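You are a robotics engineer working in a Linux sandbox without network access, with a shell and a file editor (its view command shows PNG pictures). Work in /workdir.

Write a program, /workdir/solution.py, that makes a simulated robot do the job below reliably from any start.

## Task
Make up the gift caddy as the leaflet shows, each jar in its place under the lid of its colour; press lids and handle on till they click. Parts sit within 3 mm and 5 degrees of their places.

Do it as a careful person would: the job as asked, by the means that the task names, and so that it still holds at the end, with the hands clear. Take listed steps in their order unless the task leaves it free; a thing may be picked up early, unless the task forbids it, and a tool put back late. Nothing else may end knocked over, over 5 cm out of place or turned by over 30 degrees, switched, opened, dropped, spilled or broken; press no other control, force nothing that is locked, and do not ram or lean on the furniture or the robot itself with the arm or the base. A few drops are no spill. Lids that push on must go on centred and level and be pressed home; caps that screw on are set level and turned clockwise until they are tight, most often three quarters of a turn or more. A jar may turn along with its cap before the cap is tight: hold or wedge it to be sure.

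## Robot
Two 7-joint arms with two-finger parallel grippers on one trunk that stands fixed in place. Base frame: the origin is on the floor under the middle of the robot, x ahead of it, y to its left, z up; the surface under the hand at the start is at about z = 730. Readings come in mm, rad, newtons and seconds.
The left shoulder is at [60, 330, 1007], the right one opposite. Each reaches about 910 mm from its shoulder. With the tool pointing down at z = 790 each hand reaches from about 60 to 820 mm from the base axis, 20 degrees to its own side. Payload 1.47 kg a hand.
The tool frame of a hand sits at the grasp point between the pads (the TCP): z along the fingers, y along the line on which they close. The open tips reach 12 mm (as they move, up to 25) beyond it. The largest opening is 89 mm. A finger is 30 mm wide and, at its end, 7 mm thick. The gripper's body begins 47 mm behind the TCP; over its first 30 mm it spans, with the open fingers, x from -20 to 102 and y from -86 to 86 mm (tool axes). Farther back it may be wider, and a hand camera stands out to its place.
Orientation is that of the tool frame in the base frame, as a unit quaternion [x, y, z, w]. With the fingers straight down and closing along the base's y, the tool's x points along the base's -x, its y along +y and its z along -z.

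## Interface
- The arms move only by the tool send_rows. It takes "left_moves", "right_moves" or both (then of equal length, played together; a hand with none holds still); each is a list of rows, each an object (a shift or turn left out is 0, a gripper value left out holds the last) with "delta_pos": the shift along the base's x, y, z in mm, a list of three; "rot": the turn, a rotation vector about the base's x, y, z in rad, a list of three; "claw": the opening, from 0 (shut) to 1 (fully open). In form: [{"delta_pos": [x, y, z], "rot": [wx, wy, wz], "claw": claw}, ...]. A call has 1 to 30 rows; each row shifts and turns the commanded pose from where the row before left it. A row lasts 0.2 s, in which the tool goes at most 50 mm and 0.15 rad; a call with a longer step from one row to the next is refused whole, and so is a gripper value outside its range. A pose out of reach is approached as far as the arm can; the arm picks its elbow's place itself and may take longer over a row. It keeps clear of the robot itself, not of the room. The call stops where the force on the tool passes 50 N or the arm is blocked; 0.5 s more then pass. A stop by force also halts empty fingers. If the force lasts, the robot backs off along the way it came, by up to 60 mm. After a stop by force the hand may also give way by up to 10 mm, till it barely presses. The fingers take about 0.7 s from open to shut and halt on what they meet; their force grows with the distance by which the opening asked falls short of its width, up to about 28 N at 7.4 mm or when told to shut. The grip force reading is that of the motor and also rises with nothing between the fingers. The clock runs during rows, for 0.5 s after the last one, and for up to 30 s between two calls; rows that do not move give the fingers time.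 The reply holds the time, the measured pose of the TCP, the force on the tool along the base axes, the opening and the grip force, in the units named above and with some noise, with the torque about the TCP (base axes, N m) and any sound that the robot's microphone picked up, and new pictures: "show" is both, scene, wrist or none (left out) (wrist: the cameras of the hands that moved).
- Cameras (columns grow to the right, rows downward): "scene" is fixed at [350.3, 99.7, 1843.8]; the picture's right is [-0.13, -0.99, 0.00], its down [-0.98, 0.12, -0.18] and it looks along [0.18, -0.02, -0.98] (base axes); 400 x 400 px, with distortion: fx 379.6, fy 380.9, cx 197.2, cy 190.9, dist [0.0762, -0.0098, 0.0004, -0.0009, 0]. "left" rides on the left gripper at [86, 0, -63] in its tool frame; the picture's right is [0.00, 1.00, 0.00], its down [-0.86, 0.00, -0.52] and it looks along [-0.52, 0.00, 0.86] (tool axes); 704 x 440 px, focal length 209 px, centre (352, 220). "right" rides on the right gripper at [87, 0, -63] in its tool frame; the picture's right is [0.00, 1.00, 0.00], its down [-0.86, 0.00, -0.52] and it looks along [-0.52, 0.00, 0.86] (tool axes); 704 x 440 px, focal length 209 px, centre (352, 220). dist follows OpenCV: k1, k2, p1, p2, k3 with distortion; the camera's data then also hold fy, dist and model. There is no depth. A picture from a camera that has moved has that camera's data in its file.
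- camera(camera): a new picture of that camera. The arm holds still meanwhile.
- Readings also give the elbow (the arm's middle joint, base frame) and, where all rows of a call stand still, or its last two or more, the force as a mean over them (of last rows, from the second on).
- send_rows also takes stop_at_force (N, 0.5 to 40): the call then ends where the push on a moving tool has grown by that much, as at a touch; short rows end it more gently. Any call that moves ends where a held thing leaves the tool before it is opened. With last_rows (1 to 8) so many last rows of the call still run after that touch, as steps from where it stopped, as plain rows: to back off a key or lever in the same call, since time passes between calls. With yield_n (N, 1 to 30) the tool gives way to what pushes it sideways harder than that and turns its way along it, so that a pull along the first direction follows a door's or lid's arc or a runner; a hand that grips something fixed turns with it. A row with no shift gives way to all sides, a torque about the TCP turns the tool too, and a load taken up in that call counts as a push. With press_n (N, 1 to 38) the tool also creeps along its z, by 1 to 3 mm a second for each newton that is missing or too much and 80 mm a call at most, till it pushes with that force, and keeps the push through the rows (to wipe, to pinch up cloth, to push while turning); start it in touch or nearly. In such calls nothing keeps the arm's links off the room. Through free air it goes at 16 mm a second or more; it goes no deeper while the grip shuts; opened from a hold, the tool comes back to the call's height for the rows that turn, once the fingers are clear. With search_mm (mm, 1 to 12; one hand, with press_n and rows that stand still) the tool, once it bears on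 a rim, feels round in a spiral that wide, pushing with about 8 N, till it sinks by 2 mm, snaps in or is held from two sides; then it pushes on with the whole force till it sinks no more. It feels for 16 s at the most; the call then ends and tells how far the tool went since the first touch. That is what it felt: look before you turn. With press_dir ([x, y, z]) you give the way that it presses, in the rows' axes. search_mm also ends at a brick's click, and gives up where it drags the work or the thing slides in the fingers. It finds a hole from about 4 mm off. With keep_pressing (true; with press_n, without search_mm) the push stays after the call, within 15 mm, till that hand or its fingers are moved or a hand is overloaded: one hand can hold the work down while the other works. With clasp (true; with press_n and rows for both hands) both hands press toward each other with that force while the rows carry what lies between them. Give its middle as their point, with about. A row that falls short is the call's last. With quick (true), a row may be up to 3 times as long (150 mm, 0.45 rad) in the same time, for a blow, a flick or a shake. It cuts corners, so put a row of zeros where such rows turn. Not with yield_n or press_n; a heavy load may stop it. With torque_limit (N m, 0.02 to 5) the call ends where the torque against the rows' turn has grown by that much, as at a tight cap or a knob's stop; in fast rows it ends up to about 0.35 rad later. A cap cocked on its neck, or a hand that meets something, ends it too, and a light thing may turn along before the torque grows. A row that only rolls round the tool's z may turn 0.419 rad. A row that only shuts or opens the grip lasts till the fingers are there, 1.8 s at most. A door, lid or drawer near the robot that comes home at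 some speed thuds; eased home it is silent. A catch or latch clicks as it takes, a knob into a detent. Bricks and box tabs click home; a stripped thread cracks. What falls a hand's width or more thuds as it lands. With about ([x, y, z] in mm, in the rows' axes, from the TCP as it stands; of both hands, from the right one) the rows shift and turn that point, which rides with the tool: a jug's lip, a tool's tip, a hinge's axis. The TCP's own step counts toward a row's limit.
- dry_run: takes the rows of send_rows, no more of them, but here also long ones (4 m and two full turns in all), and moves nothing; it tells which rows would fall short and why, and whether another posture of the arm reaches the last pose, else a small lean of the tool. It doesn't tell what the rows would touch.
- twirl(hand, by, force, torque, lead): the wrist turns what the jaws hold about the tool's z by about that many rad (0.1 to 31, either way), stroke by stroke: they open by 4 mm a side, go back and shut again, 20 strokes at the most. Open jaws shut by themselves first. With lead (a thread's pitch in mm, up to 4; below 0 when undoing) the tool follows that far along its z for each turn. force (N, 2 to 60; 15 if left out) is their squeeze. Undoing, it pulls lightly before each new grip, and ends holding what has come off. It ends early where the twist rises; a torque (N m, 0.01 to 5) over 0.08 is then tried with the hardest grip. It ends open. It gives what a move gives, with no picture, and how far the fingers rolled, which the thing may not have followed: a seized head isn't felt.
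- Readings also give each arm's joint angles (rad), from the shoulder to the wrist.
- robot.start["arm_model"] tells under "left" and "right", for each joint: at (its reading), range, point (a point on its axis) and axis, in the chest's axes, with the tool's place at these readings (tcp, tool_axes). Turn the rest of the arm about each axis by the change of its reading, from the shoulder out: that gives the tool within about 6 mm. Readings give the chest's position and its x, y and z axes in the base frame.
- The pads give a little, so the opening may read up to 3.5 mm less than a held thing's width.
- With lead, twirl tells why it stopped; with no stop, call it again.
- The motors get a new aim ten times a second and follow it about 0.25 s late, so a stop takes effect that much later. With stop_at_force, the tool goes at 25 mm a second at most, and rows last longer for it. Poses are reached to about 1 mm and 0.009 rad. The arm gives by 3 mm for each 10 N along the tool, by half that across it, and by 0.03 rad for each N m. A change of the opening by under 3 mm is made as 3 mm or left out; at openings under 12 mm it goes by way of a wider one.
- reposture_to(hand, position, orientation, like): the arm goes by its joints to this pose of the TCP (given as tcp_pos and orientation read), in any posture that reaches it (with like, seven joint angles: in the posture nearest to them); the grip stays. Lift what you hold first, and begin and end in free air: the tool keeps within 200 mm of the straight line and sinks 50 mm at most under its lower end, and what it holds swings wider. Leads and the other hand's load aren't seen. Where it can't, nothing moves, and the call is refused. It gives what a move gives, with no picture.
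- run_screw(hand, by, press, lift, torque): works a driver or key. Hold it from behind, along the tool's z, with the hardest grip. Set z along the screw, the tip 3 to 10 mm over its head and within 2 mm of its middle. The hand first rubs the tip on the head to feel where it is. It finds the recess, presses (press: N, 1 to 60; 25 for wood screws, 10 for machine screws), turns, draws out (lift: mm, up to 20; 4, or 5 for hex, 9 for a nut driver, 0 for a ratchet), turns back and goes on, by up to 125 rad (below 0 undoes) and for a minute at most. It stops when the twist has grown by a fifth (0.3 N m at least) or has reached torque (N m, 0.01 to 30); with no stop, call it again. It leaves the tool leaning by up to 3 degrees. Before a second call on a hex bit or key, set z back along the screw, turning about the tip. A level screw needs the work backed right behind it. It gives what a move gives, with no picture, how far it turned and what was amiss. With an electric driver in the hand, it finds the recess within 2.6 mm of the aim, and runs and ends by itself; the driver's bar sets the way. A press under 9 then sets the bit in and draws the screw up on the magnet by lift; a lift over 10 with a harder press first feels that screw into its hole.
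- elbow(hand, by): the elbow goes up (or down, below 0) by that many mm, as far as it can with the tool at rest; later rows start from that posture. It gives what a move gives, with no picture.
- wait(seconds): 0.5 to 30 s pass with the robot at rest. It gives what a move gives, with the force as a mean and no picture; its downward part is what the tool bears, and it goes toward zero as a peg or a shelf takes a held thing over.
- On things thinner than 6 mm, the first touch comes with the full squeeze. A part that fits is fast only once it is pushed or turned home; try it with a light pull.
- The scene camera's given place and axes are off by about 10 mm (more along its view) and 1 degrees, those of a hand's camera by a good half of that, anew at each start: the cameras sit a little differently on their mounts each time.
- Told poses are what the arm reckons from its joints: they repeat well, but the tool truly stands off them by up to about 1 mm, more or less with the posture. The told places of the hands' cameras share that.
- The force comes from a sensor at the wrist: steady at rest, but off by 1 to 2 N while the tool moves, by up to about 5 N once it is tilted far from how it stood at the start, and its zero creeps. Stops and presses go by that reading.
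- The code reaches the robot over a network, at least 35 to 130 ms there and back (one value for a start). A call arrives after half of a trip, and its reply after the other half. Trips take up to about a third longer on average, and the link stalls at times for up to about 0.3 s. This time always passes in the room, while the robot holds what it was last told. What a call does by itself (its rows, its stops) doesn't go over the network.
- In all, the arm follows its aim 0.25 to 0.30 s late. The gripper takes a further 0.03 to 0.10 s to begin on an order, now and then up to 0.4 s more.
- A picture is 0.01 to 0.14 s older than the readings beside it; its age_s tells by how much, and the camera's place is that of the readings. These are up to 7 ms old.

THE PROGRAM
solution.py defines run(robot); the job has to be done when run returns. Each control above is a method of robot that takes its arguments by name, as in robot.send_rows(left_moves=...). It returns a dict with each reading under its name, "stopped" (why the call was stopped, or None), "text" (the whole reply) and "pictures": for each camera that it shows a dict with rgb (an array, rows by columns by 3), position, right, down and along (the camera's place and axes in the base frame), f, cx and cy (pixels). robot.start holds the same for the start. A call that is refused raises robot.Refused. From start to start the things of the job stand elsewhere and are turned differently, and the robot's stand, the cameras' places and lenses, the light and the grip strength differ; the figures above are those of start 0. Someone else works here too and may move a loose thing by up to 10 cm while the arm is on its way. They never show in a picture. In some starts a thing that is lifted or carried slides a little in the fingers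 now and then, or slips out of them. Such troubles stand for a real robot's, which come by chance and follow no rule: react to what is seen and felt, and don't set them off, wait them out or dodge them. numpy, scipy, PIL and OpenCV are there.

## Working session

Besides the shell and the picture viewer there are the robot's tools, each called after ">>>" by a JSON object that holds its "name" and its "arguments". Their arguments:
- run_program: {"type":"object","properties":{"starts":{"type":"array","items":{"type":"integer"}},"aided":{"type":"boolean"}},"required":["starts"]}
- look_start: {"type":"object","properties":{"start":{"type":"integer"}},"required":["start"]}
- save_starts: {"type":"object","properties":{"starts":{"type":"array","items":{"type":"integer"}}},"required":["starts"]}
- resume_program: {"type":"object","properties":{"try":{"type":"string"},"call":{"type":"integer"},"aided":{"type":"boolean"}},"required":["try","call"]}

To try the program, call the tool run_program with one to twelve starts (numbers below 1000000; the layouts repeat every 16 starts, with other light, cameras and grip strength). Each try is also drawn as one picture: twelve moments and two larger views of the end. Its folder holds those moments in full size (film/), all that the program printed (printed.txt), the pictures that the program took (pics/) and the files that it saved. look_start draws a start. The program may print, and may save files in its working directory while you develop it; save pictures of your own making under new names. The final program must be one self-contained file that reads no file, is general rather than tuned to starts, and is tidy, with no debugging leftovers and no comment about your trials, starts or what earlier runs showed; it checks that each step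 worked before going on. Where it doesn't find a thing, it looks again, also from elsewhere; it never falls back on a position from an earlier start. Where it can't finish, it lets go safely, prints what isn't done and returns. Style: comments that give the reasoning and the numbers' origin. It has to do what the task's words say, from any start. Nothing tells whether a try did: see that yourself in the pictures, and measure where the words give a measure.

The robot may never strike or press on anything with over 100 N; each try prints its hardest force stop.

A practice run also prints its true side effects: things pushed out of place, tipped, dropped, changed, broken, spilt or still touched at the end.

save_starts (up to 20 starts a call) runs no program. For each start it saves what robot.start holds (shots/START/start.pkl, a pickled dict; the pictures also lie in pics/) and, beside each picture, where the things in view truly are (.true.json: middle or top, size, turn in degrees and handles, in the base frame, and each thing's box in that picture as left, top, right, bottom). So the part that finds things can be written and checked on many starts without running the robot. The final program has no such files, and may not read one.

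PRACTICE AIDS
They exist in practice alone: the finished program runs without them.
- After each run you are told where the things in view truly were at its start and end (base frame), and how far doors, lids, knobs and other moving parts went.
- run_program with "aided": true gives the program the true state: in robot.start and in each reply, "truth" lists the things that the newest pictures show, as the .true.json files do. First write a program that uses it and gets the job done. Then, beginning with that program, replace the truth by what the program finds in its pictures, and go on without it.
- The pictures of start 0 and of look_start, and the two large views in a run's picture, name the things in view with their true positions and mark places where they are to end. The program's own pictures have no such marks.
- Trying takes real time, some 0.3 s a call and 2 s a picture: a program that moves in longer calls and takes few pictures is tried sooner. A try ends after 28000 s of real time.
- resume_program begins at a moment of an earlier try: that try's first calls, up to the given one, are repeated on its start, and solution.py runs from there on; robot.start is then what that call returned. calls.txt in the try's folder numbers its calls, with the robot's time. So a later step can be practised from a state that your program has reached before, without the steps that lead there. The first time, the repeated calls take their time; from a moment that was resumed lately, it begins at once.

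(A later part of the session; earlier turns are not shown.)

```bash
cd /workdir; cat src/90_job.py
```

```text
# ---------------------------------------------------------------- the job

class Job(Table):

    # ------------------------------------------------------------ getting about

    def way_to(self, arm, goal, then=(), like=None, styles=None):
        """An empty hand rather swings, which also sets its posture. A full one rather goes straight,
        and if it can, high enough for a load that slides."""
        obstacles = self.obstacles(arm)
        ways = (route(arm, arm.joints, arm.pose, goal, arm.skin(slide), obstacles, swings, then, like)
                for slide in ((SLIDE, 0) if arm.load else (0,)) for swings in styles or (not arm.load, bool(arm.load)))
        return next(filter(None, ways), None)

    def travel(self, arm, way):
        if not way:
            raise Trouble(f"the {arm.side} hand has no clear way")
        if not way.swings:
            arm.move(*way.up, *way.down)
        elif arm.move(*way.up) and arm.swing(way.down[0], way.joints):
            arm.move(*way.down[1:])
        elif not arm.stopped:
            # The robot has refused the swing.
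            arm.move(way.up[0])
            return self.travel(arm, self.way_to(arm, way.down[-1], way.then, styles=[False]))
        if arm.load:
            self.check_hold(arm)
        if arm.stopped or steps_between(arm.pose, way.down[-1], 12) > 1:
            raise Trouble(f"the {arm.side} hand didn't get there: {arm.stopped or 'out of reach'}")

    def retire(self, arm):
        """Takes an arm to its resting place. Where there is no way, the other arm goes first, and
        then this one goes by some place high over the table."""
        if arm.is_resting():
            return
        way = self.way_to(arm, arm.rest)
        for mover, via in [(arm.partner, arm.partner.rest)] + [(arm, T) for T in overviews(arm)]:
            detour = not way and self.way_to(mover, via)
            if detour:
                self.travel(mover, detour)
                way = self.way_to(arm, arm.rest)
        self.travel(arm, way)

    def visit(self, arm, poses):
        """Takes the empty hand to the first of the poses that it can get to, and looks."""
        obstacles = self.obstacles(arm)
        for T in poses:
            if arm.reaches(T) and clearance(carry(T, hand_skin(89)), obstacles) > 25:
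                way = self.way_to(arm, T)
                if way:
                    self.travel(arm, way)
                    arm.grip(WIDE_OPEN)
                    return [self.look(arm)]
        return []

    def watch(self, arm, thing):
        """Has the free hand look at what the other one holds, from beside its fingers."""
        T, blind = thing.pose, arm.partner.hand() + self.solids(thing)
        points = carry(T, thing.kind.shape.edges[::6, :3])
        target = points.mean(axis=0) - 25 * UP

        def merit(tool):
            eye = carry(tool, CAMERA_AT)
            seen = ~np.any([solid.hides(eye, points) for solid in blind], axis=0)
            face_on = abs(unit(target - eye) @ thing.parent.pose[:3, 1])
            # Best is a near view of its face, from high enough to see into the caddy as well.
            return seen.mean() * (0.3 + face_on) / np.linalg.norm(target - eye) * (eye[2] - TABLE) ** 0.5

        bearings = arm.bearing(target) + np.arange(-60, 61, 15)
        poses = [outlook(target, *how) for how in itertools.product(bearings, (35, 45, 55), (230, 290))]
        return self.visit(arm, sorted(poses, key=merit, reverse=True))

    def lookouts(self, place):
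        """The hands that are free to look at a place, the nearer one first."""
        free = [arm for arm in self.arms if not arm.load]
        return sorted(free, key=lambda arm: np.linalg.norm(place - arm.linkage.shoulder))

    def tour(self, arm, stops):
        """The views from some stops, each a list of poses to choose from."""
        if not arm.partner.load:
            self.retire(arm.partner)
        return [view for poses in stops for view in self.visit(arm, poses)]

    def search_at(self, thing, T, looks=2):
        """The sightings of a thing from three sides of where it is thought to be. One that lies off
        to the side counts half, and is followed up."""
        place = carry(T, thing.kind.shape.middle)
        arm = self.lookouts(place)[0]
        views = self.tour(arm, [outlooks(arm, place, aside) for aside in (0, -50, 50)])
        if not views:
            return []
        plan = Plan(views, place[:2] - 250, place[:2] + 250)
        # What falls may have pushed its neighbours away.
        for part in self.jars + self.lids:
            if (part is not thing and not part.parent and np.linalg.norm(part.pose[:3, 3] - place) < 220
                    and self.fitted(part, views, dict(x=4, y=4))[1] < FAINT):
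                for merit, moved in self.locate(part, plan, thing):
                    if merit > SURE:
                        part.lay(moved)
        found = self.locate(thing, plan)
        for merit, T in found:
            if looks > 1 and np.linalg.norm((carry(T, thing.kind.shape.middle) - place)[:2]) > 40:
                return [(merit / 2, T)] + self.search_at(thing, T, looks - 1)
        return found

    def find_again(self, thing):
        """Searches for a thing at its last place; while it shows at best faintly, also from all over
        the table. Only what can roll gets farther than 250 mm: someone moves a thing by 100 mm at most."""
        dbg("find again", thing.name)
        found = self.search_at(thing, thing.pose)
        where = WHOLE_TOP if thing.upright_kind.is_round else (thing.pose[:2, 3] - 250, thing.pose[:2, 3] + 250)
        for arm in self.lookouts(thing.pose[:3, 3]):
            if not any(merit > SURE for merit, _ in found):
                views = self.tour(arm, [[T] for T in overviews(arm)])
                for merit, T in self.locate(thing, Plan(views, *where)) if views else ():
                    found += [(merit / 2, T)] + self.search_at(thing, T)
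        merit, T = max(found, key=lambda seen: seen[0], default=(0, None))
        if merit < SURE / 2:
            raise Trouble(f"can't find the {thing.name}")
        thing.lay(T)
        dbg("found", thing.name, round(tilt_of(thing.pose)), thing.pose[:3, 3].round(), truth=(thing, thing.pose))

    # ------------------------------------------------------------ taking and leaving

    def check_hold(self, arm):
        thing = arm.load
        if arm.opening < 0.5 * thing.kind.width:
            # The arm stops about half a second after a thing has left it.
            place = thing.pose[:2, 3] + np.clip((thing.origin - thing.pose)[:2, 3], -70, 70)
            thing.lay(pose((*place, thing.origin[2, 3]), thing.origin[:3, :3]))
            arm.load, thing.lost = None, True
            raise Trouble(f"the {thing.name} slipped out of the fingers")

    def choose(self, thing, start, goals, arms=None, kind=None):
        """How a thing is most easily taken at the start and put at one of the goals; None if it
        can't be. In a tight spot a round thing is also tried from the sides between the usual ones."""
        kind, arms = kind or thing.kind, arms or [arm for arm in self.arms if not arm.load]
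        asides = (0, 5, -5) if kind.is_round else (0,)
        return next(filter(None, (self.best_choice(thing, kind, arms, start, goals, aside) for aside in asides)), None)

    def best_choice(self, thing, kind, arms, start, goals, aside):
        options = []
        poses = [T @ standing(0, 0, 0, aside) @ turn for T in kind.as_gripped(start) for turn in kind.turns]
        goals = [goal @ turn for goal in goals for turn in kind.turns]
        for arm in arms:
            # The other arm will go out of the way, unless it still holds the thing.
            before, after = (self.obstacles(arm, thing, other_rests=rests) for rests in (not arm.partner.load, True))
            for grasp in kind.grasps:
                takes = [(cost, T) for cost, T in easiest(arm, poses, grasp, kind.gaps[0], before, 3)
                         if can_close(T @ grasp, kind, before)]
                puts = takes and easiest(arm, goals, grasp, kind.gaps[1], after, 3)
                # A grasp is the safer the deeper, the nearer the middle and the more square-on it is.
                risk = np.linalg.norm(grasp[:3, 3]) / 8 + 40 * (1 - np.abs(grasp[:3, 1]).max())
                options += [(a + b + risk + np.linalg.norm(turn_between(A, B)) / 2, arm, before, after, grasp, A, B)
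                            for a, A in takes for b, B in puts]
        for cost, arm, before, after, grasp, A, B in sorted(options, key=lambda option: option[0])[:12]:
            above, over = backed(A @ grasp, RISE), raised(B @ grasp, RISE)
            loaded = np.vstack([hand_skin(kind.width), carry(inverse(grasp), kind.shape.skin)])
            # Either the arm begins in a usual posture, or in that which leads to one at the goal.
            backward = (way[-1] for q in itertools.islice(arm.linkage.postures(over), 1)
                        for way in [straight(arm, q, over, above)] if way)
            empty = hand_skin(kind.gaps[0])
            for joints in itertools.chain(itertools.islice(arm.linkage.postures(above), 2), backward):
                if (route(arm, joints, above, over, loaded, after, False, [B @ grasp]) and
                        route(arm, arm.rest_joints, arm.rest, above, empty, before, True, [A @ grasp], joints)):
                    dbg(f"{thing.name}: {arm.side} cost {cost:.1f} tilt {180 - tilt_of(A @ grasp):.0f} x {grasp[0, 3]:.0f}",
                        f"yaw {yaw_of(A @ grasp):.0f} -> {yaw_of(B @ grasp):.0f}", joints)
                    return Choice(arm, kind, grasp, inverse(start) @ A, joints, B)
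        return None

    def free_spots(self, thing, rests, count):
        """A thing's poses on some bare places with room for the fingers, the handiest first."""
        spots = np.array(list(itertools.product(range(400, 701, 30), range(-270, 391, 30), [TABLE + 8])))
        solids, skin = self.solids(thing) + self.ground[:1], thing.kind.shape.skin
        room = np.min([solid.distance(spots) for solid in solids], axis=0)
        # Half way to the caddy both arms are likely to reach it.
        aim = (thing.pose + 2 * self.caddy.pose)[:3, 3] / 3 * (0.75, 1, 1)
        poses = ([standing(x, y, TABLE) @ rest for rest in rests]
                 for x, y, _ in sorted(spots[room > 62], key=lambda spot: np.linalg.norm(spot - aim)))
        fitting = ([T for T in group if thing.upright_kind.is_round or clearance(carry(T, skin), solids) > 20]
                   for group in poses)
        return sum(itertools.islice(filter(None, fitting), 0, 3 * count, 3), [])

    def move_aside(self, thing, suits):
        """Sets a loose thing down on a bare spot that suits; tells whether there was a way."""
        stays_put = thing.kind.is_round or thing.kind.lies is not None
        grips = [thing.kind, thing.kind.spare] * (stays_put and not thing.parent)
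        for grip, goal in itertools.product(filter(None, grips), self.free_spots(thing, thing.kind.rests, 10)):
            choice = self.choose(thing, thing.pose, [goal], kind=grip)
            if choice and suits(choice.goal):
                dbg("aside", thing.name)
                self.take(thing, choice)
                self.set_down(choice.arm, [choice.goal])
                return True
        return False

    def strokes(self, thing, gain):
        """The directions (degrees) in which a drag would give a thing that much more room, or bring it
        in from afar; the best first, each with the points on the thing where it may begin."""
        points, others = carry(thing.pose, thing.kind.shape.skin[:, :3]), self.solids(thing) + self.ground[:1]

        def merit(shift):
            gaps = np.min([solid.distance(points + shift) for solid in others], axis=0)
            return gaps.clip(max=30).mean() + 3 * min(0, gaps.min()) - 0.3 * max(0, (points + shift)[:, 0].mean() - 700)

        along = thing.pose[:3, 2 if thing in self.jars else 0]
        yaws = np.degrees(np.arctan2(along[1], along[0])) + np.arange(0, 360, 20)
        merits = {yaw: np.mean([merit(far * spin(UP, yaw) @ X) for far in np.linspace(DRAG / 5, DRAG, 5)]) - merit(0)
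                  for yaw in yaws if all(abs(wrapped(yaw - other)) > 30 for other in thing.futile)}
        middle = carry(thing.pose, thing.kind.paint[:, :3].mean(axis=0))
        for yaw, aside in itertools.product(sorted(merits, key=merits.get, reverse=True)[:5], (0, 12, -12)):
            # A jar rolls half as far as the tips go, so they begin a little behind its top.
            above = middle + spin(UP, yaw) @ (-10, aside, 50)
            depth = 100 * min(solid.entry(above, [above - 100 * UP])[0] for solid in thing.solids())
            if depth < 100 and merits[yaw] > gain:
                yield yaw, above - depth * UP

    def drag(self, thing, gain):
        """Presses the shut fingertips on a thing that lies, and draws it some way over the table.
        Tells whether there was a way with such a gain."""
        if thing.parent or thing.kind is JARS or not thing.colour:
            return False
        for (yaw, spot), lean, arm in itertools.product(self.strokes(thing, gain), (0, 15, 30, 45, 58, 68), self.arms):
            shift, obstacles = DRAG * spin(UP, yaw) @ X, self.obstacles(arm, thing, other_rests=True)
            starts = [fingertips_on(spot, tool_axes(yaw + turn, lean)) for turn in range(0, 360, 30)]
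            for _, T in easiest(arm, starts, pose(), 0, obstacles, 7):
                if all(easiest(arm, [shifted(T, share * shift)], pose(), 0, obstacles, 1) for share in (0.5, 1)):
                    dbg("  drag", arm.side, T[:3, 3], shift, lean, round(yaw_of(T)))
                    was, thing.lost = thing.pose, True
                    self.retire(arm.partner)
                    arm.grip(0)
                    self.travel(arm, self.way_to(arm, backed(T, RISE), [T, shifted(T, shift)]))
                    if not arm.move(raised(T, 10), raised(T, -22), step=5, guard=3):
                        dbg("   touch", (arm.pose - T)[:3, 3], arm.force - arm.idle_force)
                        arm.wipe(shift)
                        dbg("   wiped", (arm.pose - T)[:3, 3], arm.force - arm.idle_force)
                    arm.move(backed(arm.pose, RISE), step=15)
                    thing.put(shifted(was, shift))
                    self.find_again(thing)
                    thing.futile = thing.futile + [yaw] if steps_between(was, thing.pose, 12) == 1 else []
                    return True
        return False

    def make_room(self, thing):
        """Does what it can to give the fingers room at a thing, and tells whether it could. A short
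        divider may go in before its twin; the nearest jar or lid can go to a bare spot."""
        skin = carry(thing.pose, thing.kind.shape.skin)
        loose = [part for part in self.parts if part is not thing and not part.parent]
        gaps = {part: clearance(skin, part.solids(), 90) for part in loose}
< truncated lines 252-438 >
...e, arm)
            dbg("  held", truth=(thing, thing.pose))
        if thing is self.handle:
            self.refit(thing, views, dict(x=1, y=1, z=1, roll=0.5, pitch=0.5, yaw=0.5))
        known, spans = self.caddy.pose, dict(x=8, y=8, yaw=3)
        if not self.refit(self.caddy, views, spans):
            # Either it has been moved, or the light is poor.
            self.find_again(self.caddy)
            if steps_between(known, self.caddy.pose, 10) > 1:
                raise Trouble("the caddy has been moved")
            self.caddy.put(self.fitted(self.caddy, views, spans)[0])
        return views

    def confirm(self, part, hands, spans):
        """Checks that a part sits in the caddy as it was meant to; in doubt also from another side.
        The pictures tell its height to about 3 mm."""
        meant, views = part.local, [self.look(hand) for hand in hands]
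        for aside in (None, -30 * hands[0].sign):
            part.local = meant
            if aside:
                views += self.visit(hands[0], outlooks(hands[0], part.pose[:3, 3], aside))
            self.refit(self.caddy, views, dict(x=5, y=5, yaw=2))
            seen = self.refit(part, views, spans)
            if seen and carry(part.local - meant, part.kind.shape.skin)[:, 2].max() < 5:
                return
        part.lost = not seen
        raise Trouble(f"the {part.name} doesn't sit right")

    def lower(self, arm, goal, guard=4):
        """Moves the load to a pose, gently, and tells how far above it the load has stopped."""
        thing = arm.load
        arm.move(raised(goal, -1.5) @ inverse(thing.local), step=3, guard=guard)
        self.check_hold(arm)
        dbg("  lowered", (thing.pose - goal)[:3, 3], arm.force - arm.idle_force, bool(arm.stopped))
        return (thing.pose - goal)[2, 3]

    def line_up(self, arm, goal, *heights):
        thing = arm.load
        arm.move(*[raised(goal, height) @ inverse(thing.local) for height in heights], step=5, guard=4)
        self.check_hold(arm)

    def feel_in(self, arm, seat, offsets, height, enough):
        """Lowers the load from some height toward its seat and, as long as it lands on a rim, again at
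        each of some offsets. Tells whether it has come down to within enough mm."""
        for goal in [seat] + [seat @ offset for offset in offsets]:
            self.line_up(arm, goal, height)
            if arm.stopped:
                break
            if self.lower(arm, goal) < enough:
                return True
            self.line_up(arm, goal, height)
        return False

    # ------------------------------------------------------------ the steps

    def seat_of(self, thing):
        """The pose in which the hand lets a thing go at its place."""
        T = raised(self.caddy.pose @ thing.seat, CARD_FALL * (thing is self.card))
        return pose(T[:3, 3]) if thing.upright_kind.is_round else T

    def is_seated(self, part):
        """Whether a flat part stands in its slot, or a jar anywhere in its cell."""
        kind, seat = part.upright_kind, self.caddy.pose @ part.seat
        corners = list(itertools.product((-kind.half, kind.half), [0], (0, 40)))
        miss = min(np.linalg.norm(carry(part.pose - seat @ turn, corners), axis=1).max() for turn in kind.turns)
        return miss < (12 if kind is JARS else 5) and kind not in (LIDS, HANDLES)

    def turn_caddy(self, home):
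        """Takes the caddy and sets it down near its home, facing the robot as nearly as one
        hand can manage. The handle goes in most easily with the caddy at -8 degrees."""
        caddy = self.caddy
        left = abs(wrapped(yaw_of(caddy.pose) + 8))
        stages = 0, -16, 8, -24, 16, 24, -156, 156, -164, 164
        yaws = [-8] + [yaw for yaw in stages if abs(wrapped(yaw + 8)) < left - 5]
        for yaw, shift in itertools.product(yaws, itertools.product((-15, -30, 0), (0, 15, -15, 30))):
            goal = standing(*(home + shift), TABLE, yaw)
            clear = clearance(carry(goal, CADDY.skin), self.solids(caddy) + self.ground[:1]) > 10
            choice = clear and self.choose(caddy, caddy.pose, [goal])
            if choice:
                dbg("caddy goal", shift, yaw)
                self.take(caddy, choice)
                return self.set_down(choice.arm, [goal])
        raise Trouble("no hand can turn the caddy")

    def face_caddy(self):
        """Sets the empty caddy anew if its pocket faces away, where no hand could slot the card in,
        or if the handle, which takes the longest reach, could not be brought to it with a little to
        spare. So far out an arm barely spans half a turn, so it may go by stages."""
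        home = self.caddy.pose[:2, 3]
        for _ in range(3):
            nudged = self.caddy.pose @ standing(4, 0, 0, 2)
            if abs(yaw_of(nudged)) < 30 and self.choose(self.handle, self.handle.pose, [nudged @ self.handle.seat]):
                return
            self.persist(self.turn_caddy, home)

    def put_jar(self, arm, jar):
        turn, _ = self.bring(arm, FLOOR + JAR_HEIGHT)
        seat = self.seat_of(jar) @ turn
        self.line_up(arm, seat, (jar.pose - seat)[2, 3] - 3, 8)
        if arm.stopped or self.lower(arm, seat) > 8:
            raise Trouble(f"the {jar.name} doesn't go into its cell")
        self.let_go(arm, self.caddy)
        jar.put(pose((*jar.pose[:2, 3], TABLE + FLOOR)), self.caddy)
        self.confirm(jar, [arm], dict(x=8, y=8))

    def put_lid(self, arm, lid):
        jar = self.jars[self.lids.index(lid)]
        turn, views = self.bring(arm, LIDS_TOP, back=60)
        self.refit(jar, views, dict(x=8, y=8))
        home = pose(jar.pose[:3, 3] + LID_HOME * UP) @ turn
        self.line_up(arm, home, (lid.pose - home)[2, 3] - 2)
        # A lid that has slid over the neck stops 2 mm short of home, one on the neck's rim 10 mm. It has
        # 2 mm of play; a blurred picture may be off by up to 4 mm, mostly along the view.
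        offsets = [pose(spin(UP, yaw) @ (2.7, 0, 0)) for yaw in (180, 120, -120, 60, -60, 0)]
        if arm.stopped or not self.feel_in(arm, home, offsets, 16, 6.5):
            raise Trouble(f"the {lid.name} caught on the jar's rim")
        clicked, grip = arm.press(22, 7), arm.pose
        self.let_go(arm, self.caddy)
        lid.put(pose((*lid.pose[:2, 3], home[2, 3])), self.caddy)
        if not clicked:
            self.push_home(arm, lid, LID_HEIGHT)
        self.centre(arm, lid, grip)
        jar.put(raised(lid.pose, -LID_HOME), self.caddy)

    def centre(self, arm, lid, grip):
        """A jar has 7 mm of play in its cell, so it is shifted by its closed lid till it stands in
        the middle. Lid and caddy are measured in one picture, and the hand returns to the very
        pose that it gripped in; that way the camera's own errors drop out."""
        for tries_left in range(3, -1, -1):
            arm.move(raised(grip, RISE))
            left_at, views = lid.pose, [self.look(arm)]
            seen = self.refit(self.caddy, views, dict(x=5, y=5, yaw=2)) and self.refit(lid, views, dict(x=9, y=9))
            miss, sprung = ((T - lid.pose)[:3, 3] * (1, 1, 0) for T in (self.seat_of(lid), left_at))
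            dbg("  miss", miss, seen, truth=(lid, self.seat_of(lid)))
            if not seen or np.linalg.norm(miss) < 1.3 or not tries_left:
                break
            if np.linalg.norm(sprung) > 3:
                grip = shifted(grip, -sprung)
            if arm.move(raised(grip, RISE - 10), grip, step=5, guard=4):
                arm.grip(0)
                grip = shifted(arm.pose, miss)
                arm.move(raised(arm.pose, 4), raised(grip, 4), grip, step=3, guard=12)
                lid.put(shifted(lid.pose, miss), self.caddy)
                grip = arm.pose
                arm.grip(LIDS.gaps[1])
        if np.linalg.norm(miss) > 3:
            print(f"The {lid.name} stands {np.linalg.norm(miss):.0f} mm off its place.")

    def put_flat(self, arm, part):
        """Slots in a divider or the card. Each is only 2 or 3 mm shorter than its slot, so one
        corner goes in first, a little inside; that end is then laid against the slot's end, drawn
        back by the play, and the other end let down. The card also slides down the caddy's wall."""
        is_card = part is self.card
        mouth, play = (POCKET_TOP - POCKET_FLOOR - CARD_FALL, 1.5) if is_card else (RIM - FLOOR, 1.0)
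        turn, _ = self.bring(arm, LIDS_TOP if is_card else RIM)
        seat, end = self.seat_of(part) @ turn, -np.sign(part.local[0, 0])
        slope = np.degrees(5.5 / part.kind.half)    # 11 mm between the two corners

        def at(along, height, tipped=1, across=2 * is_card):
            tip = swung(Y, end * slope * tipped, end * part.kind.half * X)
            return seat @ pose((end * along, across, height)) @ tip @ inverse(part.local)

        clear = (part.pose - seat)[2, 3] - 3
        entered = arm.move(at(-2.5, clear, 1, -5 * is_card), at(-2.5, mouth + 6, 1, -5 * is_card), step=5, guard=4)
        entered = entered and arm.move(at(-2.5, mouth + 5), at(-2.5, mouth - 7), step=2, guard=6)
        dbg("  entered", entered, (inverse(seat) @ part.pose)[:3, 3], arm.force - arm.idle_force)
        if entered:
            arm.move(at(play + 1.5, mouth - 7), step=2, guard=6)
            dbg("  flush", (inverse(seat) @ part.pose)[:3, 3], arm.force - arm.idle_force, bool(arm.stopped))
            seat = shifted(seat, seat[:3, 0] * end * 1.5)
            arm.move(at(0, mouth - 7), at(0, mouth - 7, 0), step=2, guard=6)
            dbg("  level", (inverse(seat) @ part.pose)[:3, 3], arm.force - arm.idle_force, bool(arm.stopped))
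        if not entered or self.lower(arm, seat, guard=8) > 5:
            raise Trouble(f"the {part.name} doesn't go into its slot")
        self.let_go(arm, self.caddy)
        part.local = part.seat @ turn
        self.confirm(part, [arm, arm.partner], dict(x=3, y=1, z=6, roll=3, pitch=3))
        part.local = part.seat @ turn

    def put_handle(self, arm, handle):
        turn, _ = self.bring(arm, SOCKET_TOP)
        seat = self.seat_of(handle) @ turn
        self.line_up(arm, seat, (handle.pose - seat)[2, 3] - 3)
        # The sockets leave each leg 1 mm of play; 0.6 degrees shift a leg about as far as the other offsets.
        steps = (1.4, 0, 0, 0), (0, 1.4, 0, 0), (0, 0, 0, 0.6)
        offsets = [standing(*np.multiply(sign, step)) for step in steps for sign in (1, -1)]
        if not self.feel_in(arm, seat, offsets, SOCKET_TOP - HANDLE_HOME + 6, 8):
            raise Trouble("the handle doesn't go into its sockets")
        clicked = arm.press(22, 5)
        self.let_go(arm, self.caddy)
        handle.put(seat, self.caddy)
        if not clicked:
            self.push_home(arm, handle, BAR + 8)

    def push_home(self, arm, thing, top):
        """Presses on the middle of a thing's top with the shut fingertips, for a catch that takes
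        more than the pads' friction passes on."""
        for lean in (0, 6, 12):
            touch = fingertips_on(carry(thing.pose, top * UP), arm.pose[:3, :3] @ spin(Y, lean))
            if arm.reaches(raised(touch, 15)):
                break
        arm.grip(0)
        arm.move(raised(touch, 15), raised(touch, -4), step=3, guard=4)
        dbg("  tips on", (arm.pose - touch)[:3, 3], arm.force - arm.idle_force)
        clicked = arm.press(38, 8)
        arm.move(raised(touch, RISE - 20))
        arm.grip(thing.kind.gaps[1])
        if not clicked:
            raise Trouble(f"the {thing.name} didn't click")

    def install(self, part):
        put = (self.put_jar if part in self.jars else self.put_lid if part in self.lids
               else self.put_handle if part is self.handle else self.put_flat)
        if not part.parent and self.is_seated(part):
            # It was out of sight for a while, or has fallen into its place.
            part.put(pose((*part.pose[:2, 3], TABLE + part.seat[2, 3]), part.pose[:3, :3]), self.caddy)
        else:
            self.fetch(part)
            put(part.parent, part)
        part.done = True

    def regroup(self, keep):
        """Gets ready for another try. A jar or lid is set down, to be gripped anew, unless it is the
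        one to keep and has failed only once in this grip; a divider, which won't stay standing, after
        three failures. Then all that has gone astray is looked for."""
        for arm in self.arms:
            thing = arm.load
            if thing:
                self.check_hold(arm)
            if (thing in self.jars + self.lids and (thing not in keep or thing.kind.righted or arm.mishaps > 1)
                    or thing in self.dividers and arm.mishaps > 2):
                rests = thing.kind.righted if thing.kind.righted and arm.mishaps < 2 else thing.kind.rests
                self.set_down(arm, self.free_spots(thing, rests, 4))
        for thing in [self.caddy] + self.parts:
            if thing.lost:
                self.find_again(thing)

    def persist(self, step, *how):
        """Tries a step up to ten times."""
        for tries_left in range(9, -1, -1):
            try:
                self.regroup(how)
                return step(*how)
            except Trouble as trouble:
                dbg("TROUBLE", trouble)
                if not tries_left or isinstance(trouble, Impasse):
                    raise
                print(f"Trying again: {trouble}.")
                for arm in self.arms:
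                    if arm.load:
                        arm.mishaps += 1
                        arm.move(raised(arm.pose, 25), step=10, guard=10)

    def stand_down(self):
        """Puts what a hand still holds back where it came from, or else on a bare spot, or at worst on
        whatever is right under it. Then takes both hands away."""
        for arm in self.arms:
            thing = arm.load
            for spots in ([thing.origin], self.free_spots(thing, thing.kind.rests, 10), []) if thing else ():
                with contextlib.suppress(Trouble, self.robot.Refused):
                    if arm.load:
                        below = raised(thing.pose, TABLE - carry(thing.pose, thing.kind.shape.skin)[:, 2].min())
                        self.lower(arm, self.hover(arm, spots, 25) if spots else below)
                        self.let_go(arm, None)
            with contextlib.suppress(Trouble, self.robot.Refused):
                self.retire(arm)

    def run(self):
        try:
            self.survey()
            self.face_caddy()
            for part in self.parts:
                if not part.done:
                    self.persist(self.install, part)
        except Exception as trouble:
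            # Whatever has gone wrong, the hands still have to let go safely.
            dbg("STOPPED", __import__("traceback").format_exc())
            print(f"Stopped: {trouble}. Not in place: {', '.join(part.name for part in self.parts if not part.done)}.")
        self.stand_down()


def run(robot):
    Job(robot).run()
```

```bash
cd /workdir; sed -n 250,440p src/90_job.py
```

```text
        loose = [part for part in self.parts if part is not thing and not part.parent]
        gaps = {part: clearance(skin, part.solids(), 90) for part in loose}
        near = sorted((part for part in gaps if gaps[part] < 90), key=gaps.get)
        for part in near:
            if part.kind is thing.upright_kind is SHORT and gaps[part] < 40 and self.to_place(part, part.pose):
                self.install(part)
                return True
        moves = (self.move_aside(part, lambda T: clearance(skin, part.kind.shape.at(T), 100) == 100) for part in near)
        return self.drag(thing, 3) or any(moves) or self.drag(thing, -1)

    def take_by(self, thing, method, failure):
        """Takes a thing by the choice that the method gives for its pose. Where there is none, the
        thing is first set down where there is one, or else its neighbours are taken away."""
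        for _ in range(16):
            choice = method(thing.pose)
            if choice:
                self.take(thing, choice)
                return choice
            if thing.parent in self.arms or not (self.move_aside(thing, method) or self.make_room(thing)):
                break
        raise Impasse(failure)

    def set_upright(self, thing):
        """Takes up a thing that has fallen over. A jar or lid is set on a bare spot, turned as far as
        one grip can turn it. Anything else stays in the hand: pinched by its top if that still
        leans on something, or else as it lies, for the other hand to take it over."""
        failure = f"no hand can set the {thing.name} upright"
        if thing.kind.righted:
            choice = self.take_by(
                thing, lambda start: self.choose(thing, start, self.free_spots(thing, thing.kind.righted, 3)), failure)
            return self.set_down(choice.arm, [choice.goal])
        givers = [arm for arm in self.arms if self.to_place(thing, MEETINGS[0], [arm.partner])]

        def choices(start):
            if tilt_of(start) < 66:
                yield self.to_place(thing, start)
            for arm in givers:
                # The longer end has to point to the other hand.
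                grasps = [grasp for grasp in thing.kind.grasps if grasp[0, 3] * arm.sign > 0]
                yield self.choose(thing, start, MEETINGS, [arm], dataclasses.replace(thing.kind, grasps=grasps))

        self.take_by(thing, lambda start: next(filter(None, choices(start)), None), failure)

    def offer(self, thing):
        """Holds a thing upright in mid-air so that the other hand can take it, and has that one look."""
        giver, grasp = thing.parent, inverse(thing.local)
        self.retire(giver.partner)
        for _, goal in easiest(giver, MEETINGS, grasp, thing.kind.width, self.obstacles(giver), 12):
            way = self.way_to(giver, goal @ grasp)
            if way:
                self.travel(giver, way)
                if self.to_place(thing, thing.pose):
                    break
        self.refit(thing, [self.look(giver)] + self.watch(giver.partner, thing), TUMBLING)

    def to_place(self, thing, start, arms=None):
        return self.choose(thing, start, [self.seat_of(thing)], arms, thing.upright_kind)

    def fetch(self, thing):
        """Takes a thing so that it can go to its place."""
        for _ in range(6):
            held, upright = thing.parent in self.arms, thing.kind is thing.upright_kind
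            if held and upright:
                return
            if held:
                self.offer(thing)
            if held or upright:
                failure = f"no hand can take the {thing.name} to its place"
                self.take_by(thing, functools.partial(self.to_place, thing), failure)
            else:
                self.set_upright(thing)
        raise Trouble(f"the {thing.name} doesn't stay upright")

    def set_down(self, arm, spots):
        """Puts the load on the table, at the easiest of some spots."""
        thing = arm.load
        spot = self.hover(arm, spots, 30)
        if self.lower(arm, spot) > SLIDE:
            self.fixtures.append(cylinder(30, 0, SLIDE).placed(standing(*thing.pose[:2, 3], TABLE)))
            raise Trouble(f"something is in the way of the {thing.name}")
        self.let_go(arm, None)
        thing.lay(pose((*thing.pose[:2, 3], spot[2, 3]), spot[:3, :3]))
        thing.lost = not self.refit(thing, [self.look(arm)], dict(x=8, y=8, yaw=3))
        if thing.lost:
            self.find_again(thing)

    def take(self, thing, choice):
        arm, kind, grasp, turn, giver = choice.arm, choice.kind, choice.grasp, choice.turn, choice.arm.partner
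        if not giver.load:
            self.retire(giver)
        arm.grip(kind.gaps[0])
        T = thing.pose @ turn @ grasp
        approach = functools.partial(self.way_to, arm, backed(T, RISE), [T], choice.joints)
        way = approach(styles=[True])
        if not way:
            self.retire(arm)
        self.travel(arm, way or approach())
        spans = dict(x=8, y=8) if kind.is_round else dict(x=8, y=6, yaw=2)
        if not self.refit(thing, [self.look(arm)], spans) and not giver.load:
            thing.lost = True
            raise Trouble(f"the {thing.name} has been moved")
        T, above = thing.pose @ turn @ grasp, arm.pose
        arrived = arm.move(backed(T, RISE - 5), backed(T, -kind.sink), step=5, guard=4) or (arm.pose - T)[2, 3] < 2
        if arrived:
            arm.grip(0)
        if not arrived or abs(arm.opening - kind.width) > min(3.5, kind.width / 2):
            dbg("  no grip", arm.opening, arm.stopped, (T - arm.pose)[:3, 3])
            arm.grip(kind.gaps[0])
            arm.move(above)
            raise Trouble(f"the fingers missed the {thing.name}")
        # The pads centre it between them and square it up; along them it stays where it stood.
        slip = (inverse(arm.pose) @ T)[:3, 3] * (1, 0, 1)
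        thing.origin, given_gap = thing.origin if giver.load else thing.pose, thing.kind.gaps[1]
        thing.parent, thing.local, thing.kind = arm, pose(slip) @ inverse(grasp), kind
        arm.load, arm.clicked, arm.mishaps = thing, False, 0
        dbg("  gripped", arm.opening, slip, arm.force - arm.idle_force)
        if giver.load:
            # It draws back along its fingers till they are clear, and then level.
            giver.load, clear = None, giver.pose @ pose(-20 * UP)
            giver.grip(given_gap)
            giver.move(clear, shifted(clear, -70 * unit(clear[:3, 2] * (1, 1, 0))), step=15)
            self.retire(giver)
        elif not kind.is_round and not arm.move(backed(arm.pose, 15), step=5, guard=20):
            dbg("  stuck", arm.force - arm.idle_force)
            self.check_hold(arm)
            self.let_go(arm, None)
            raise Trouble(f"the {thing.name} sticks in its stand")

    def let_go(self, arm, parent):
        thing = arm.load
        thing.put(thing.pose, parent)
        arm.load = None
        arm.grip(thing.kind.gaps[1])
        arm.move(backed(arm.pose, RISE), step=15)

    def hover(self, arm, goals, height, back=0):
        """Brings the load to that height above the easiest of some goals and, if wished, a little
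        back so that it hides less. Gives that goal, turned as it suits the arm."""
        thing, obstacles = arm.load, self.obstacles(arm)
        grasp, kind = inverse(thing.local), thing.kind
        # Tips that have sunk to the table in taking it will meet the table first again.
        poses = [raised(goal, kind.sink) @ turn for goal in goals for turn in kind.turns]
        puts = easiest(arm, poses, grasp, kind.gaps[1], obstacles, 24, spare=0)
        for _, T in sorted(puts, key=lambda put: put[0] + np.linalg.norm(turn_between(thing.pose, put[1])) / 2):
            above = drawn_in(arm, shifted(T, height * UP - back * T[:3, 0]) @ grasp)
            way = clearance(carry(above, arm.skin()), obstacles) > 0 and self.way_to(arm, above, [T @ grasp])
            if way:
                self.travel(arm, way)
                return raised(T, -kind.sink)
        if arm.partner.load or arm.partner.is_resting():
            raise Trouble(f"the {thing.name} can't be brought to its place")
        # The other hand has come to look, and may be in the way.
        self.retire(arm.partner)
        return self.hover(arm, goals, height, back)

    def bring(self, arm, clear_of, back=0):
        """Brings the load over its place, clear of things of that height, and looks. Gives the turn
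        in which it is to go in, and the views."""
        seat = self.seat_of(arm.load)
        return inverse(seat) @ self.hover(arm, [seat], TABLE + clear_of + HOVER - seat[2, 3], back), self.sight(arm)

    def in_hand(self, arm, views):
        """The load's pose as the views show it, and whether it has slid between the pads. That
        counts only where it fits the pictures clearly better than the grasp as it was made."""
        thing, is_round = arm.load, arm.load.kind.is_round
        pads = arm.pose @ pose((0, 0, tip_length(thing.kind.width) - 8))
        kept = self.fitted(thing, views, dict(x=3, z=4, pitch=3), pads)
        guesses = [raised(thing.pose, -by) for by in np.linspace(0, SLIDE, 3)]
        if arm.mishaps and not is_round:
            # What has caught on something may also have been pushed along or turned.
            guesses += [pads @ pose(x * X, spin(Y, pitch)) @ inverse(pads) @ thing.pose
                        for x, pitch in itertools.product((-12, 0, 12), repeat=2)]
        fits = (self.fitted(thing, views, dict(x=7, z=7, pitch=7), pads, T) for T in guesses)
        slid = max(fits, key=lambda pair: pair[1])
        has_slid = slid[1] > max(kept[1] + (0.12 if is_round else 0.04), 0.6 * SURE)
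        dbg("  in hand", len(views), round(kept[1], 2), round(slid[1], 2), "SLID" * has_slid, (slid[0] - thing.pose)[:3, 3], truth=(thing, thing.pose))
        return (slid if has_slid else kept)[0], has_slid

    def sight(self, arm):
        """Looks where the caddy is now and how the load sits in the fingers. Gives the views.

        The hand's own camera sees a flat part edge-on and tells depth to only 3 mm. So the other
        hand comes to look from the side, but for a jar or lid that has had no mishap and shows no slide."""
        thing, views = arm.load, [self.look(arm)]
        doubted = arm.mishaps or not thing.kind.is_round
        if doubted or self.in_hand(arm, views)[1]:
            views += self.watch(arm.partner, thing)
            T, has_slid = self.in_hand(arm, views)
            thing.put(T if has_slid or doubted else thing.pose, arm)
            dbg("  held", truth=(thing, thing.pose))
        if thing is self.handle:
```

```bash
cd /workdir; cat src/75_table.py; ls runs/047_start113 runs/047_start113/film; ls runs/047_start113/pics | tail -30; cat runs/047_start113/printed.txt
```

```text
# ---------------------------------------------------------------- what stands where

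# The leaflet's plan of the jars, back row first and from left to right, in the caddy's frame.
CELLS = dict(red=(36, 72), yellow=(36, 0), green=(36, -72), pink=(-36, 72), blue=(-36, 0), orange=(-36, -72))
LID_HOME = 60.0         # a closed lid's underside above the jar's
LIDS_TOP = FLOOR + LID_HOME + LID_HEIGHT
CARD_FALL = 8.0         # the card slides the last mm by itself, where the lids leave no room for a finger
HANDLE_HOME = 10.0

# Where the left camera goes to see the table (place, yaw, tilt, roll); the right one mirrors it.
# The turns about all three axes are what reveals the camera's mount.
SURVEY = [((560, 250, 1090), 0, 30, 0), ((700, 260, 1060), 0, 48, 0), ((620, 100, 1070), -45, 25, 15),
          ((520, 120, 1050), -90, 10, 0), ((560, 330, 1050), 55, 15, -15), ((480, 200, 1080), -20, 38, -18),
          ((600, 60, 1020), -10, 5, 0)]
TOP = (270, -620), (1010, 720)      # the corners of the part of the table where the kit is laid out
WHOLE_TOP = (190, -620), (1010, 720)    # a jar can roll right up to the front edge

TUMBLING = dict(x=4, y=4, z=4, roll=8, pitch=4, yaw=4)      # the spans of a fit in all freedoms


def overviews(arm, offset=(0, 0, 0)):
    """The tool's poses for a look over the table."""
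    return [pose(np.add(place, offset) * (1, arm.sign, 1) - axes @ CAMERA_AT, axes) for place, yaw, tilt, roll in SURVEY
            for axes in [tool_axes(arm.sign * yaw, tilt, arm.sign * roll)]]


def search(plan, shape, base, levels, yaws, count):
    """The likeliest poses of a shape, each fitted to the views, with its support."""
    spans = dict(x=5, y=5, yaw=3) if len(yaws) > 1 else dict(x=5, y=5)
    return [fit(shape, T, plan.views, spans) for T in plan.places_for(shape, base, levels, yaws, count)]


class Table:
    """The arms, the kit and all that is in their way."""

    def __init__(self, robot):
        self.robot, self.arms = robot, [Arm(robot, "left"), Arm(robot, "right")]
        self.arms[1].partner, self.arms[0].partner = self.arms
        self.caddy = Thing("caddy", CADDIES)
        self.dividers = [Thing("long divider", LONG, standing(0, 0, FLOOR, 90), "pale"),
                         Thing("first short divider", SHORT, standing(0, 36, FLOOR), "pale"),
                         Thing("second short divider", SHORT, standing(0, -36, FLOOR), "pale")]
        self.jars = [Thing(f"{colour} jar", JARS, standing(*cell, FLOOR), colour) for colour, cell in CELLS.items()]
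        self.lids = [Thing(f"{jar.colour} lid", LIDS, raised(jar.seat, LID_HOME), jar.colour) for jar in self.jars]
        self.card = Thing("card", CARDS, standing(-78.5, 0, POCKET_FLOOR, -90))
        self.handle = Thing("handle", HANDLES, standing(0, 0, HANDLE_HOME, 90), "red")
        self.parts = [*self.dividers, *self.jars, *self.lids, self.card, self.handle]
        self.fixtures, self.ground, self.rack, self.leaflet = [], [], [], None

    def solids(self, *but):
        """All that is known to stand there, but for some things and whatever rides with them."""
        things = [thing for thing in [self.caddy] + self.parts
                  if thing.local is not None and thing not in but and thing.parent not in but]
        return self.fixtures + [solid for thing in things for solid in thing.solids()]

    def obstacles(self, arm, *but, other_rests=False):
        return self.solids(arm, *but) + arm.partner.solids(other_rests) + self.ground

    def look(self, arm):
        return arm.view(arm.picture(), arm.pose, arm.partner.hand())

    def survey(self):
        """Finds the cameras' mounts and everything on the table; if need be, from more places."""
        views, points = [], []
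        # The left elbow may begin right next to the wall.
        self.arms[0].leave_wall()
        for arm in self.arms[::-1]:
            arm.swing(arm.rest, arm.rest_joints)
            arm.grip(WIDE_OPEN)
        # What is still faint after a second round will be seen from nearer before it is gripped.
        for offset, least in (((0, 0, 0), SURE + 0.04), ((-70, -30, -20), FAINT + 0.03)):
            for arm in self.arms:
                pictures, tools = [], []
                for T in overviews(arm, offset):
                    if any(arm.swing(T, joints) for joints in arm.linkage.postures(T)):
                        pictures.append(arm.picture())
                        tools.append(arm.pose)
                arm.swing(arm.rest, arm.rest_joints)
                arm.mount, seen = calibrate(pictures, tools, arm.mount)
                arm.white = white_of(map(arm.view, pictures, tools))
                points.append(seen)
                views += map(arm.view, pictures, tools)
            plan = Plan(views, *TOP)
            missing = self.identify(plan, least)
            if not missing:
                self.leaflet = find_leaflet(np.vstack(points), views, self.caddy.pose[:3, 3])
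                self.fixtures += LEAFLET.at(self.leaflet)
                self.add_wall(find_wall(plan))
                self.ground = [Clutter(plan, self.solids()), box((200, 1200), (-1500, 1500), (TABLE - 40, TABLE))]
                return
        raise Trouble("can't find the " + ", ".join(missing))

    def add_wall(self, wall):
        self.fixtures.append(wall)
        for arm in self.arms:
            arm.linkage.leftmost = wall.T[1, 3] - wall.half[1] - 170

    def identify(self, plan, least):
        """Finds the kit in a plan of the whole table, and tells what lacks the least support."""
        views, base, missing = plan.views, TABLE + STAND_FLOOR, []
        for thing in self.parts:
            thing.local = None

        def best(name, found):
            T, support = max(found, key=lambda pair: pair[1], default=(pose(), 0))
            dbg(name, T[:3, 3], round(yaw_of(T), 1), round(support, 2))
            if support < least:
                missing.append(name)
            return T

        self.caddy.put(CADDIES.right_way(best("caddy", search(plan, CADDY, TABLE, (RIM,), range(0, 180, 3), 3)), views))
        # A flat part alone looks like any straight edge, so each is searched for with its stand.
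        filled = sum((shape.moved(slot) for shape, slot in RACK_SLOTS), RACK)
        rack = best("dividers", search(plan, filled, base, (40, -2), range(0, 360, 3), 3))
        for divider, (shape, slot) in zip(self.dividers, RACK_SLOTS):
            divider.put(fit(shape, rack @ slot, views, dict(x=8, y=2, yaw=1))[0])
        self.handle.put(best("handle", search(plan, HANDLE + HANDLE_STAND, base, (BAR, 35.5, -2), range(0, 180, 3), 3)))
        self.rack = RACK.at(rack)
        self.fixtures = self.rack + HANDLE_STAND.at(self.handle.pose)
        # The card has play in its stand, so it is fitted once more by itself.
        stands = search(plan, CARD + CARD_STAND, base, (68, 14.5, -4), range(0, 180, 6), 12)
        card = best("card", [fit(CARD, T, views, dict(x=3, y=3), CARD_STAND.at(T))
                             for T, _ in stands if self.has_room(CARD, T)])
        self.card.put(CARDS.right_way(card, views))
        self.fixtures += CARD_STAND.at(card)
        for things in (self.jars, self.lids):
            kind = things[0].kind
            found = [(T, support) for T, support in search(plan, kind.shape, TABLE, kind.levels, (0,), 16)
                     if support > least and self.has_room(kind.shape, T)]
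            tints = [tint_at(kind.paint, T, views, kind.shape.at(T)) for T, _ in found]
            errors = np.array([[mismatch(tint, thing.colour) for tint in tints] for thing in things])
            # A lid faintly resembles the jar of its colour; a tenth more support outweighs a better hue.
            costs = np.where(errors < 1, errors - [10 * support for _, support in found], 1)
            named = {i: j for i, j in zip(*linear_sum_assignment(costs)) if errors[i, j] < 1}
            for i, thing in enumerate(things):
                if i in named:
                    thing.put(found[named[i]][0])
                else:
                    missing.append(thing.name)
            dbg([(thing.colour, *thing.pose[:2, 3].round().astype(int).tolist()) for thing in things if thing.local is not None])
        return missing

    def fitted(self, thing, views, spans, frame=None, guess=None, kind=None):
        """A thing's pose as new views show it, and its support. The fit starts from its known pose
        and the spans count in a level frame there, unless others are given."""
        guess = thing.pose if guess is None else guess
        frame = standing(*guess[:3, 3], yaw_of(guess)) if frame is None else frame
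        local = inverse(frame) @ guess
        riders = [solid for part in self.parts if part.parent is thing
                  for solid in part.kind.shape.at(guess @ part.local)]
        T, support = fit((kind or thing.kind).shape.moved(local), frame, views, spans, self.solids(thing) + riders)
        return T @ local, support

    def refit(self, thing, views, spans):
        """Corrects a thing's pose from new views, and tells whether they bear it out."""
        T, support = self.fitted(thing, views, spans)
        dbg(f"  fit {thing.name}: {support:.2f}", (T - thing.pose)[:3, 3], np.degrees(turn_between(thing.pose, T)), truth=(thing, T))
        # Faint edges, such as a clear jar's from above, will do if they are just where expected.
        seen = support > (FAINT if np.linalg.norm((T - thing.pose)[:3, 3]) < thing.kind.near else thing.kind.sure)
        if seen:
            thing.put(T, thing.parent)
        return seen

    def has_room(self, shape, T, *but):
        """Whether a shape at T rests on something and is a thing of its own, not some known thing
        seen again: a clear jar's foot looks much like a lid, and the caddy's wall like a divider."""
        points, solids = carry(T, shape.skin[:, :3]), self.solids(*but)
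        height, gaps = points[:, 2].min() - TABLE, np.array([solid.distance(points) for solid in solids])
        if height < -12 or min(gaps.min(), height) > 10:
            return False
        if shape in (LONG_DIVIDER, SHORT_DIVIDER):
            # It is only 4 mm thick, and may lie face to face with something.
            return np.percentile(gaps.min(axis=0), 75) > 3
        if shape is LID and height > 0.5:
            # It is hollow, so off the table it can hang right over the rack's posts.
            gaps = gaps[[solid not in self.rack for solid in solids]]
        return np.median(gaps.min(axis=0)) > 5

    def sightings(self, thing, views, guesses, spans, astray):
        """Support and pose for those guesses at a thing that the views bear out."""
        def possible(T):
            # The leaflet shows the lids nearly life-size; a fit to those reaches through its face.
            if BEHIND_LEAFLET.placed(self.leaflet).distance(carry(T, kind.shape.skin[:, :3])).min() < 0:
                return False
            # Where a thing would be all but hidden, any stray edge would bear it out.
            tint = thing.colour and tint_at(kind.paint, T, views, kind.shape.at(T) + self.solids(thing), 0.2)
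            # In the caddy's shade a divider takes on the dark wood's hue.
            return ((not thing.colour or mismatch(tint, thing.colour) < 1 + 0.25 * (thing in self.dividers))
                    and self.has_room(kind.shape, T, thing, *astray))

        for T in guesses:
            kind = thing.upright_kind.when(T)
            if possible(T):
                for _ in range(2):
                    frame = T @ pose(kind.shape.edges[:, :3].mean(axis=0))
                    frame = frame if spans is TUMBLING else pose(frame[:3, 3])
                    T, support = self.fitted(thing, views, spans, frame, T, kind)
                dbg("  candidate", thing.name, T[:3, 3], T[:3, 2], round(support, 2), truth=(thing, T))
                if support > SURE and possible(T):
                    yield support, kind.right_way(T, views)

    def standing_still(self, thing, plan, astray):
        """The sightings of a thing that has only been moved."""
        kind = thing.upright_kind
        base = TABLE + STAND_FLOOR * (thing in (self.card, self.handle))
        guesses = plan.places_for(kind.shape, base, kind.levels, (0,) if kind.is_round else range(0, 180, 3), 40)
        if thing is self.card and thing.origin is not None:
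            # Any straight edge looks like its top, but it can stand only in its stand or in the pocket.
            homes = thing.origin, self.caddy.pose @ thing.seat
            guesses = [T for T in guesses if any(np.linalg.norm((T - home)[:3, 3]) < 25 for home in homes)]
        return list(self.sightings(thing, plan.views, guesses, dict(x=6, y=6, yaw=4), astray))

    def in_cells(self, jar, views):
        """The sightings of a jar that has dropped into a free cell, either way up. The wood tinges
        its label there, so the crackers have to tell the colour."""
        for cell in (self.caddy.pose @ other.seat for other in self.jars if other is jar or not other.done):
            if mismatch(tint_at(CRACKERS, cell, views, self.solids(jar)), jar.colour) < 1:
                for guess in (cell, cell @ swung(X, 180, JAR_HEIGHT / 2 * UP)):
                    T, support = self.fitted(jar, views, dict(x=7, y=7), cell, guess, JARS.when(guess))
                    dbg("  in cell", T[:3, 3], round(support, 2), truth=(jar, T))
                    if support > SURE:
                        yield support, T

    def tumbled(self, thing, plan, astray):
        """The sightings of a thing that may have fallen in any way. Those fits that are free to tilt
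        count a little less, and less still where they leave some of the colour uncovered."""
        kind = thing.upright_kind
        outline = Silhouette(kind.paint, thing.colour, plan.views, self.solids(thing, *astray))
        # Shade and shine shift a hue by up to 30 degrees, and some crackers are as pale as the dividers.
        alike = [part for part in self.jars + self.lids + [self.handle]
                 if abs(COLOURS[part.colour][0] - COLOURS[thing.colour][0]) < 30]
        for part in alike + (self.dividers + self.jars) * (thing in self.dividers):
            if part is not thing:
                outline.discount(carry(part.pose, part.kind.shape.skin[:, :3]))
        for _ in range(3):
            guesses = outline.search(plan.corner, plan.places[-1, -1])
            best, most = guesses[0], max(1e-6, outline.score(guesses[0]))
            dbg("  scores", best[:3, 3], np.round([100 * outline.score(T) / most for T in guesses]))
            # The colour doesn't tell up from down, nor where the handle's legs are.
            rolls = range(0, 360, 10) if thing is self.handle else (0, 180)
            guesses = [T @ swung(X, roll, outline.middle) for T in guesses[:12 // len(rolls) or 1] for roll in rolls]
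            found = [(support - 1.08 + outline.score(T) / most, T)
                     for support, T in self.sightings(thing, plan.views, guesses, TUMBLING, astray)]
            # Most likely it rests squarely, on one of its ends or sides: on the table, or across the rack.
            if kind.is_round:
                turns = [np.eye(3), spin(X, 180)] + [spin(UP, yaw) @ spin(Y, 90) for yaw in range(0, 180, 30)]
                levels = [0]
            else:
                turns = [spin(UP, yaw_of(best)) @ spin(X, roll) for roll in range(0, 360, 90)]
                levels = [0, STAND_FLOOR + RACK_POSTS] * (thing in self.dividers)
            rests = [kind.shape.resting(axes, TABLE + level) for axes in turns for level in levels]
            guesses = [shifted(T, carry(best - T, outline.middle) * (1, 1, 0)) for T in rests]
            spans = dict(x=10, y=10, yaw=15 if kind.is_round else 3)
            for support, T in self.sightings(thing, plan.views, guesses, spans, astray):
                if kind.is_round or clearance(carry(T, kind.shape.skin), self.solids(thing, *astray)) > -1.5:
                    found.append((support, T))
            if found:
                break
            outline.discount(carry(best, kind.paint[:, :3]))
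        return found

    def locate(self, thing, plan, *astray):
        """The best sighting of a thing in a plan, in a list that is empty if there is none."""
        def weighed(merit, T):
            # Crackers show edges everywhere, but their saturation is about 0.3, a label's 0.5 and more.
            label = tint_at(JARS.paint, T, plan.views, JAR.at(T) + self.solids(thing)) if thing in self.jars else 1
            return merit * min(1, abs(label) / 0.5), T

        found = [] if thing in self.dividers else self.standing_still(thing, plan, astray)
        if thing in self.jars:
            found += self.in_cells(thing, plan.views)
        if thing.colour and not any(weighed(*seen)[0] > SURE + 0.15 for seen in found):
            found += self.tumbled(thing, plan, astray)
        found = sorted(itertools.starmap(weighed, found), key=lambda seen: seen[0])
        dbg("  merits", thing.name, [round(float(merit), 2) for merit, _ in found[-5:]], truth=(thing, found[-1][1]) if found else None)
        return [(merit, T) for merit, T in found[-1:] if merit > 0]
runs/047_start113:
calls.txt
film
film.png
pics
printed.txt
solution.py

runs/047_start113/film:
00_0s.png
01_39s.png
02_65s.png
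03_111s.png
04_166s.png
05_232s.png
06_290s.png
07_405s.png
08_505s.png
09_693s.png
10_811s.png
11_917s.png
396_left.json
396_left.png
400_left.json
400_left.png
404_left.json
404_left.png
417_left.json
417_left.png
421_left.json
421_left.png
425_left.json
425_left.png
438_left.json
438_left.png
441_left.json
441_left.png
446_left.json
446_left.png
449_right.json
449_right.png
458_left.json
458_left.png
459_right.json
459_right.png
466_right.json
466_right.png
471_right.json
471_right.png
474_left.json
474_left.png
Trying again: the yellow jar has been moved.
Trying again: the orange jar has been moved.
```

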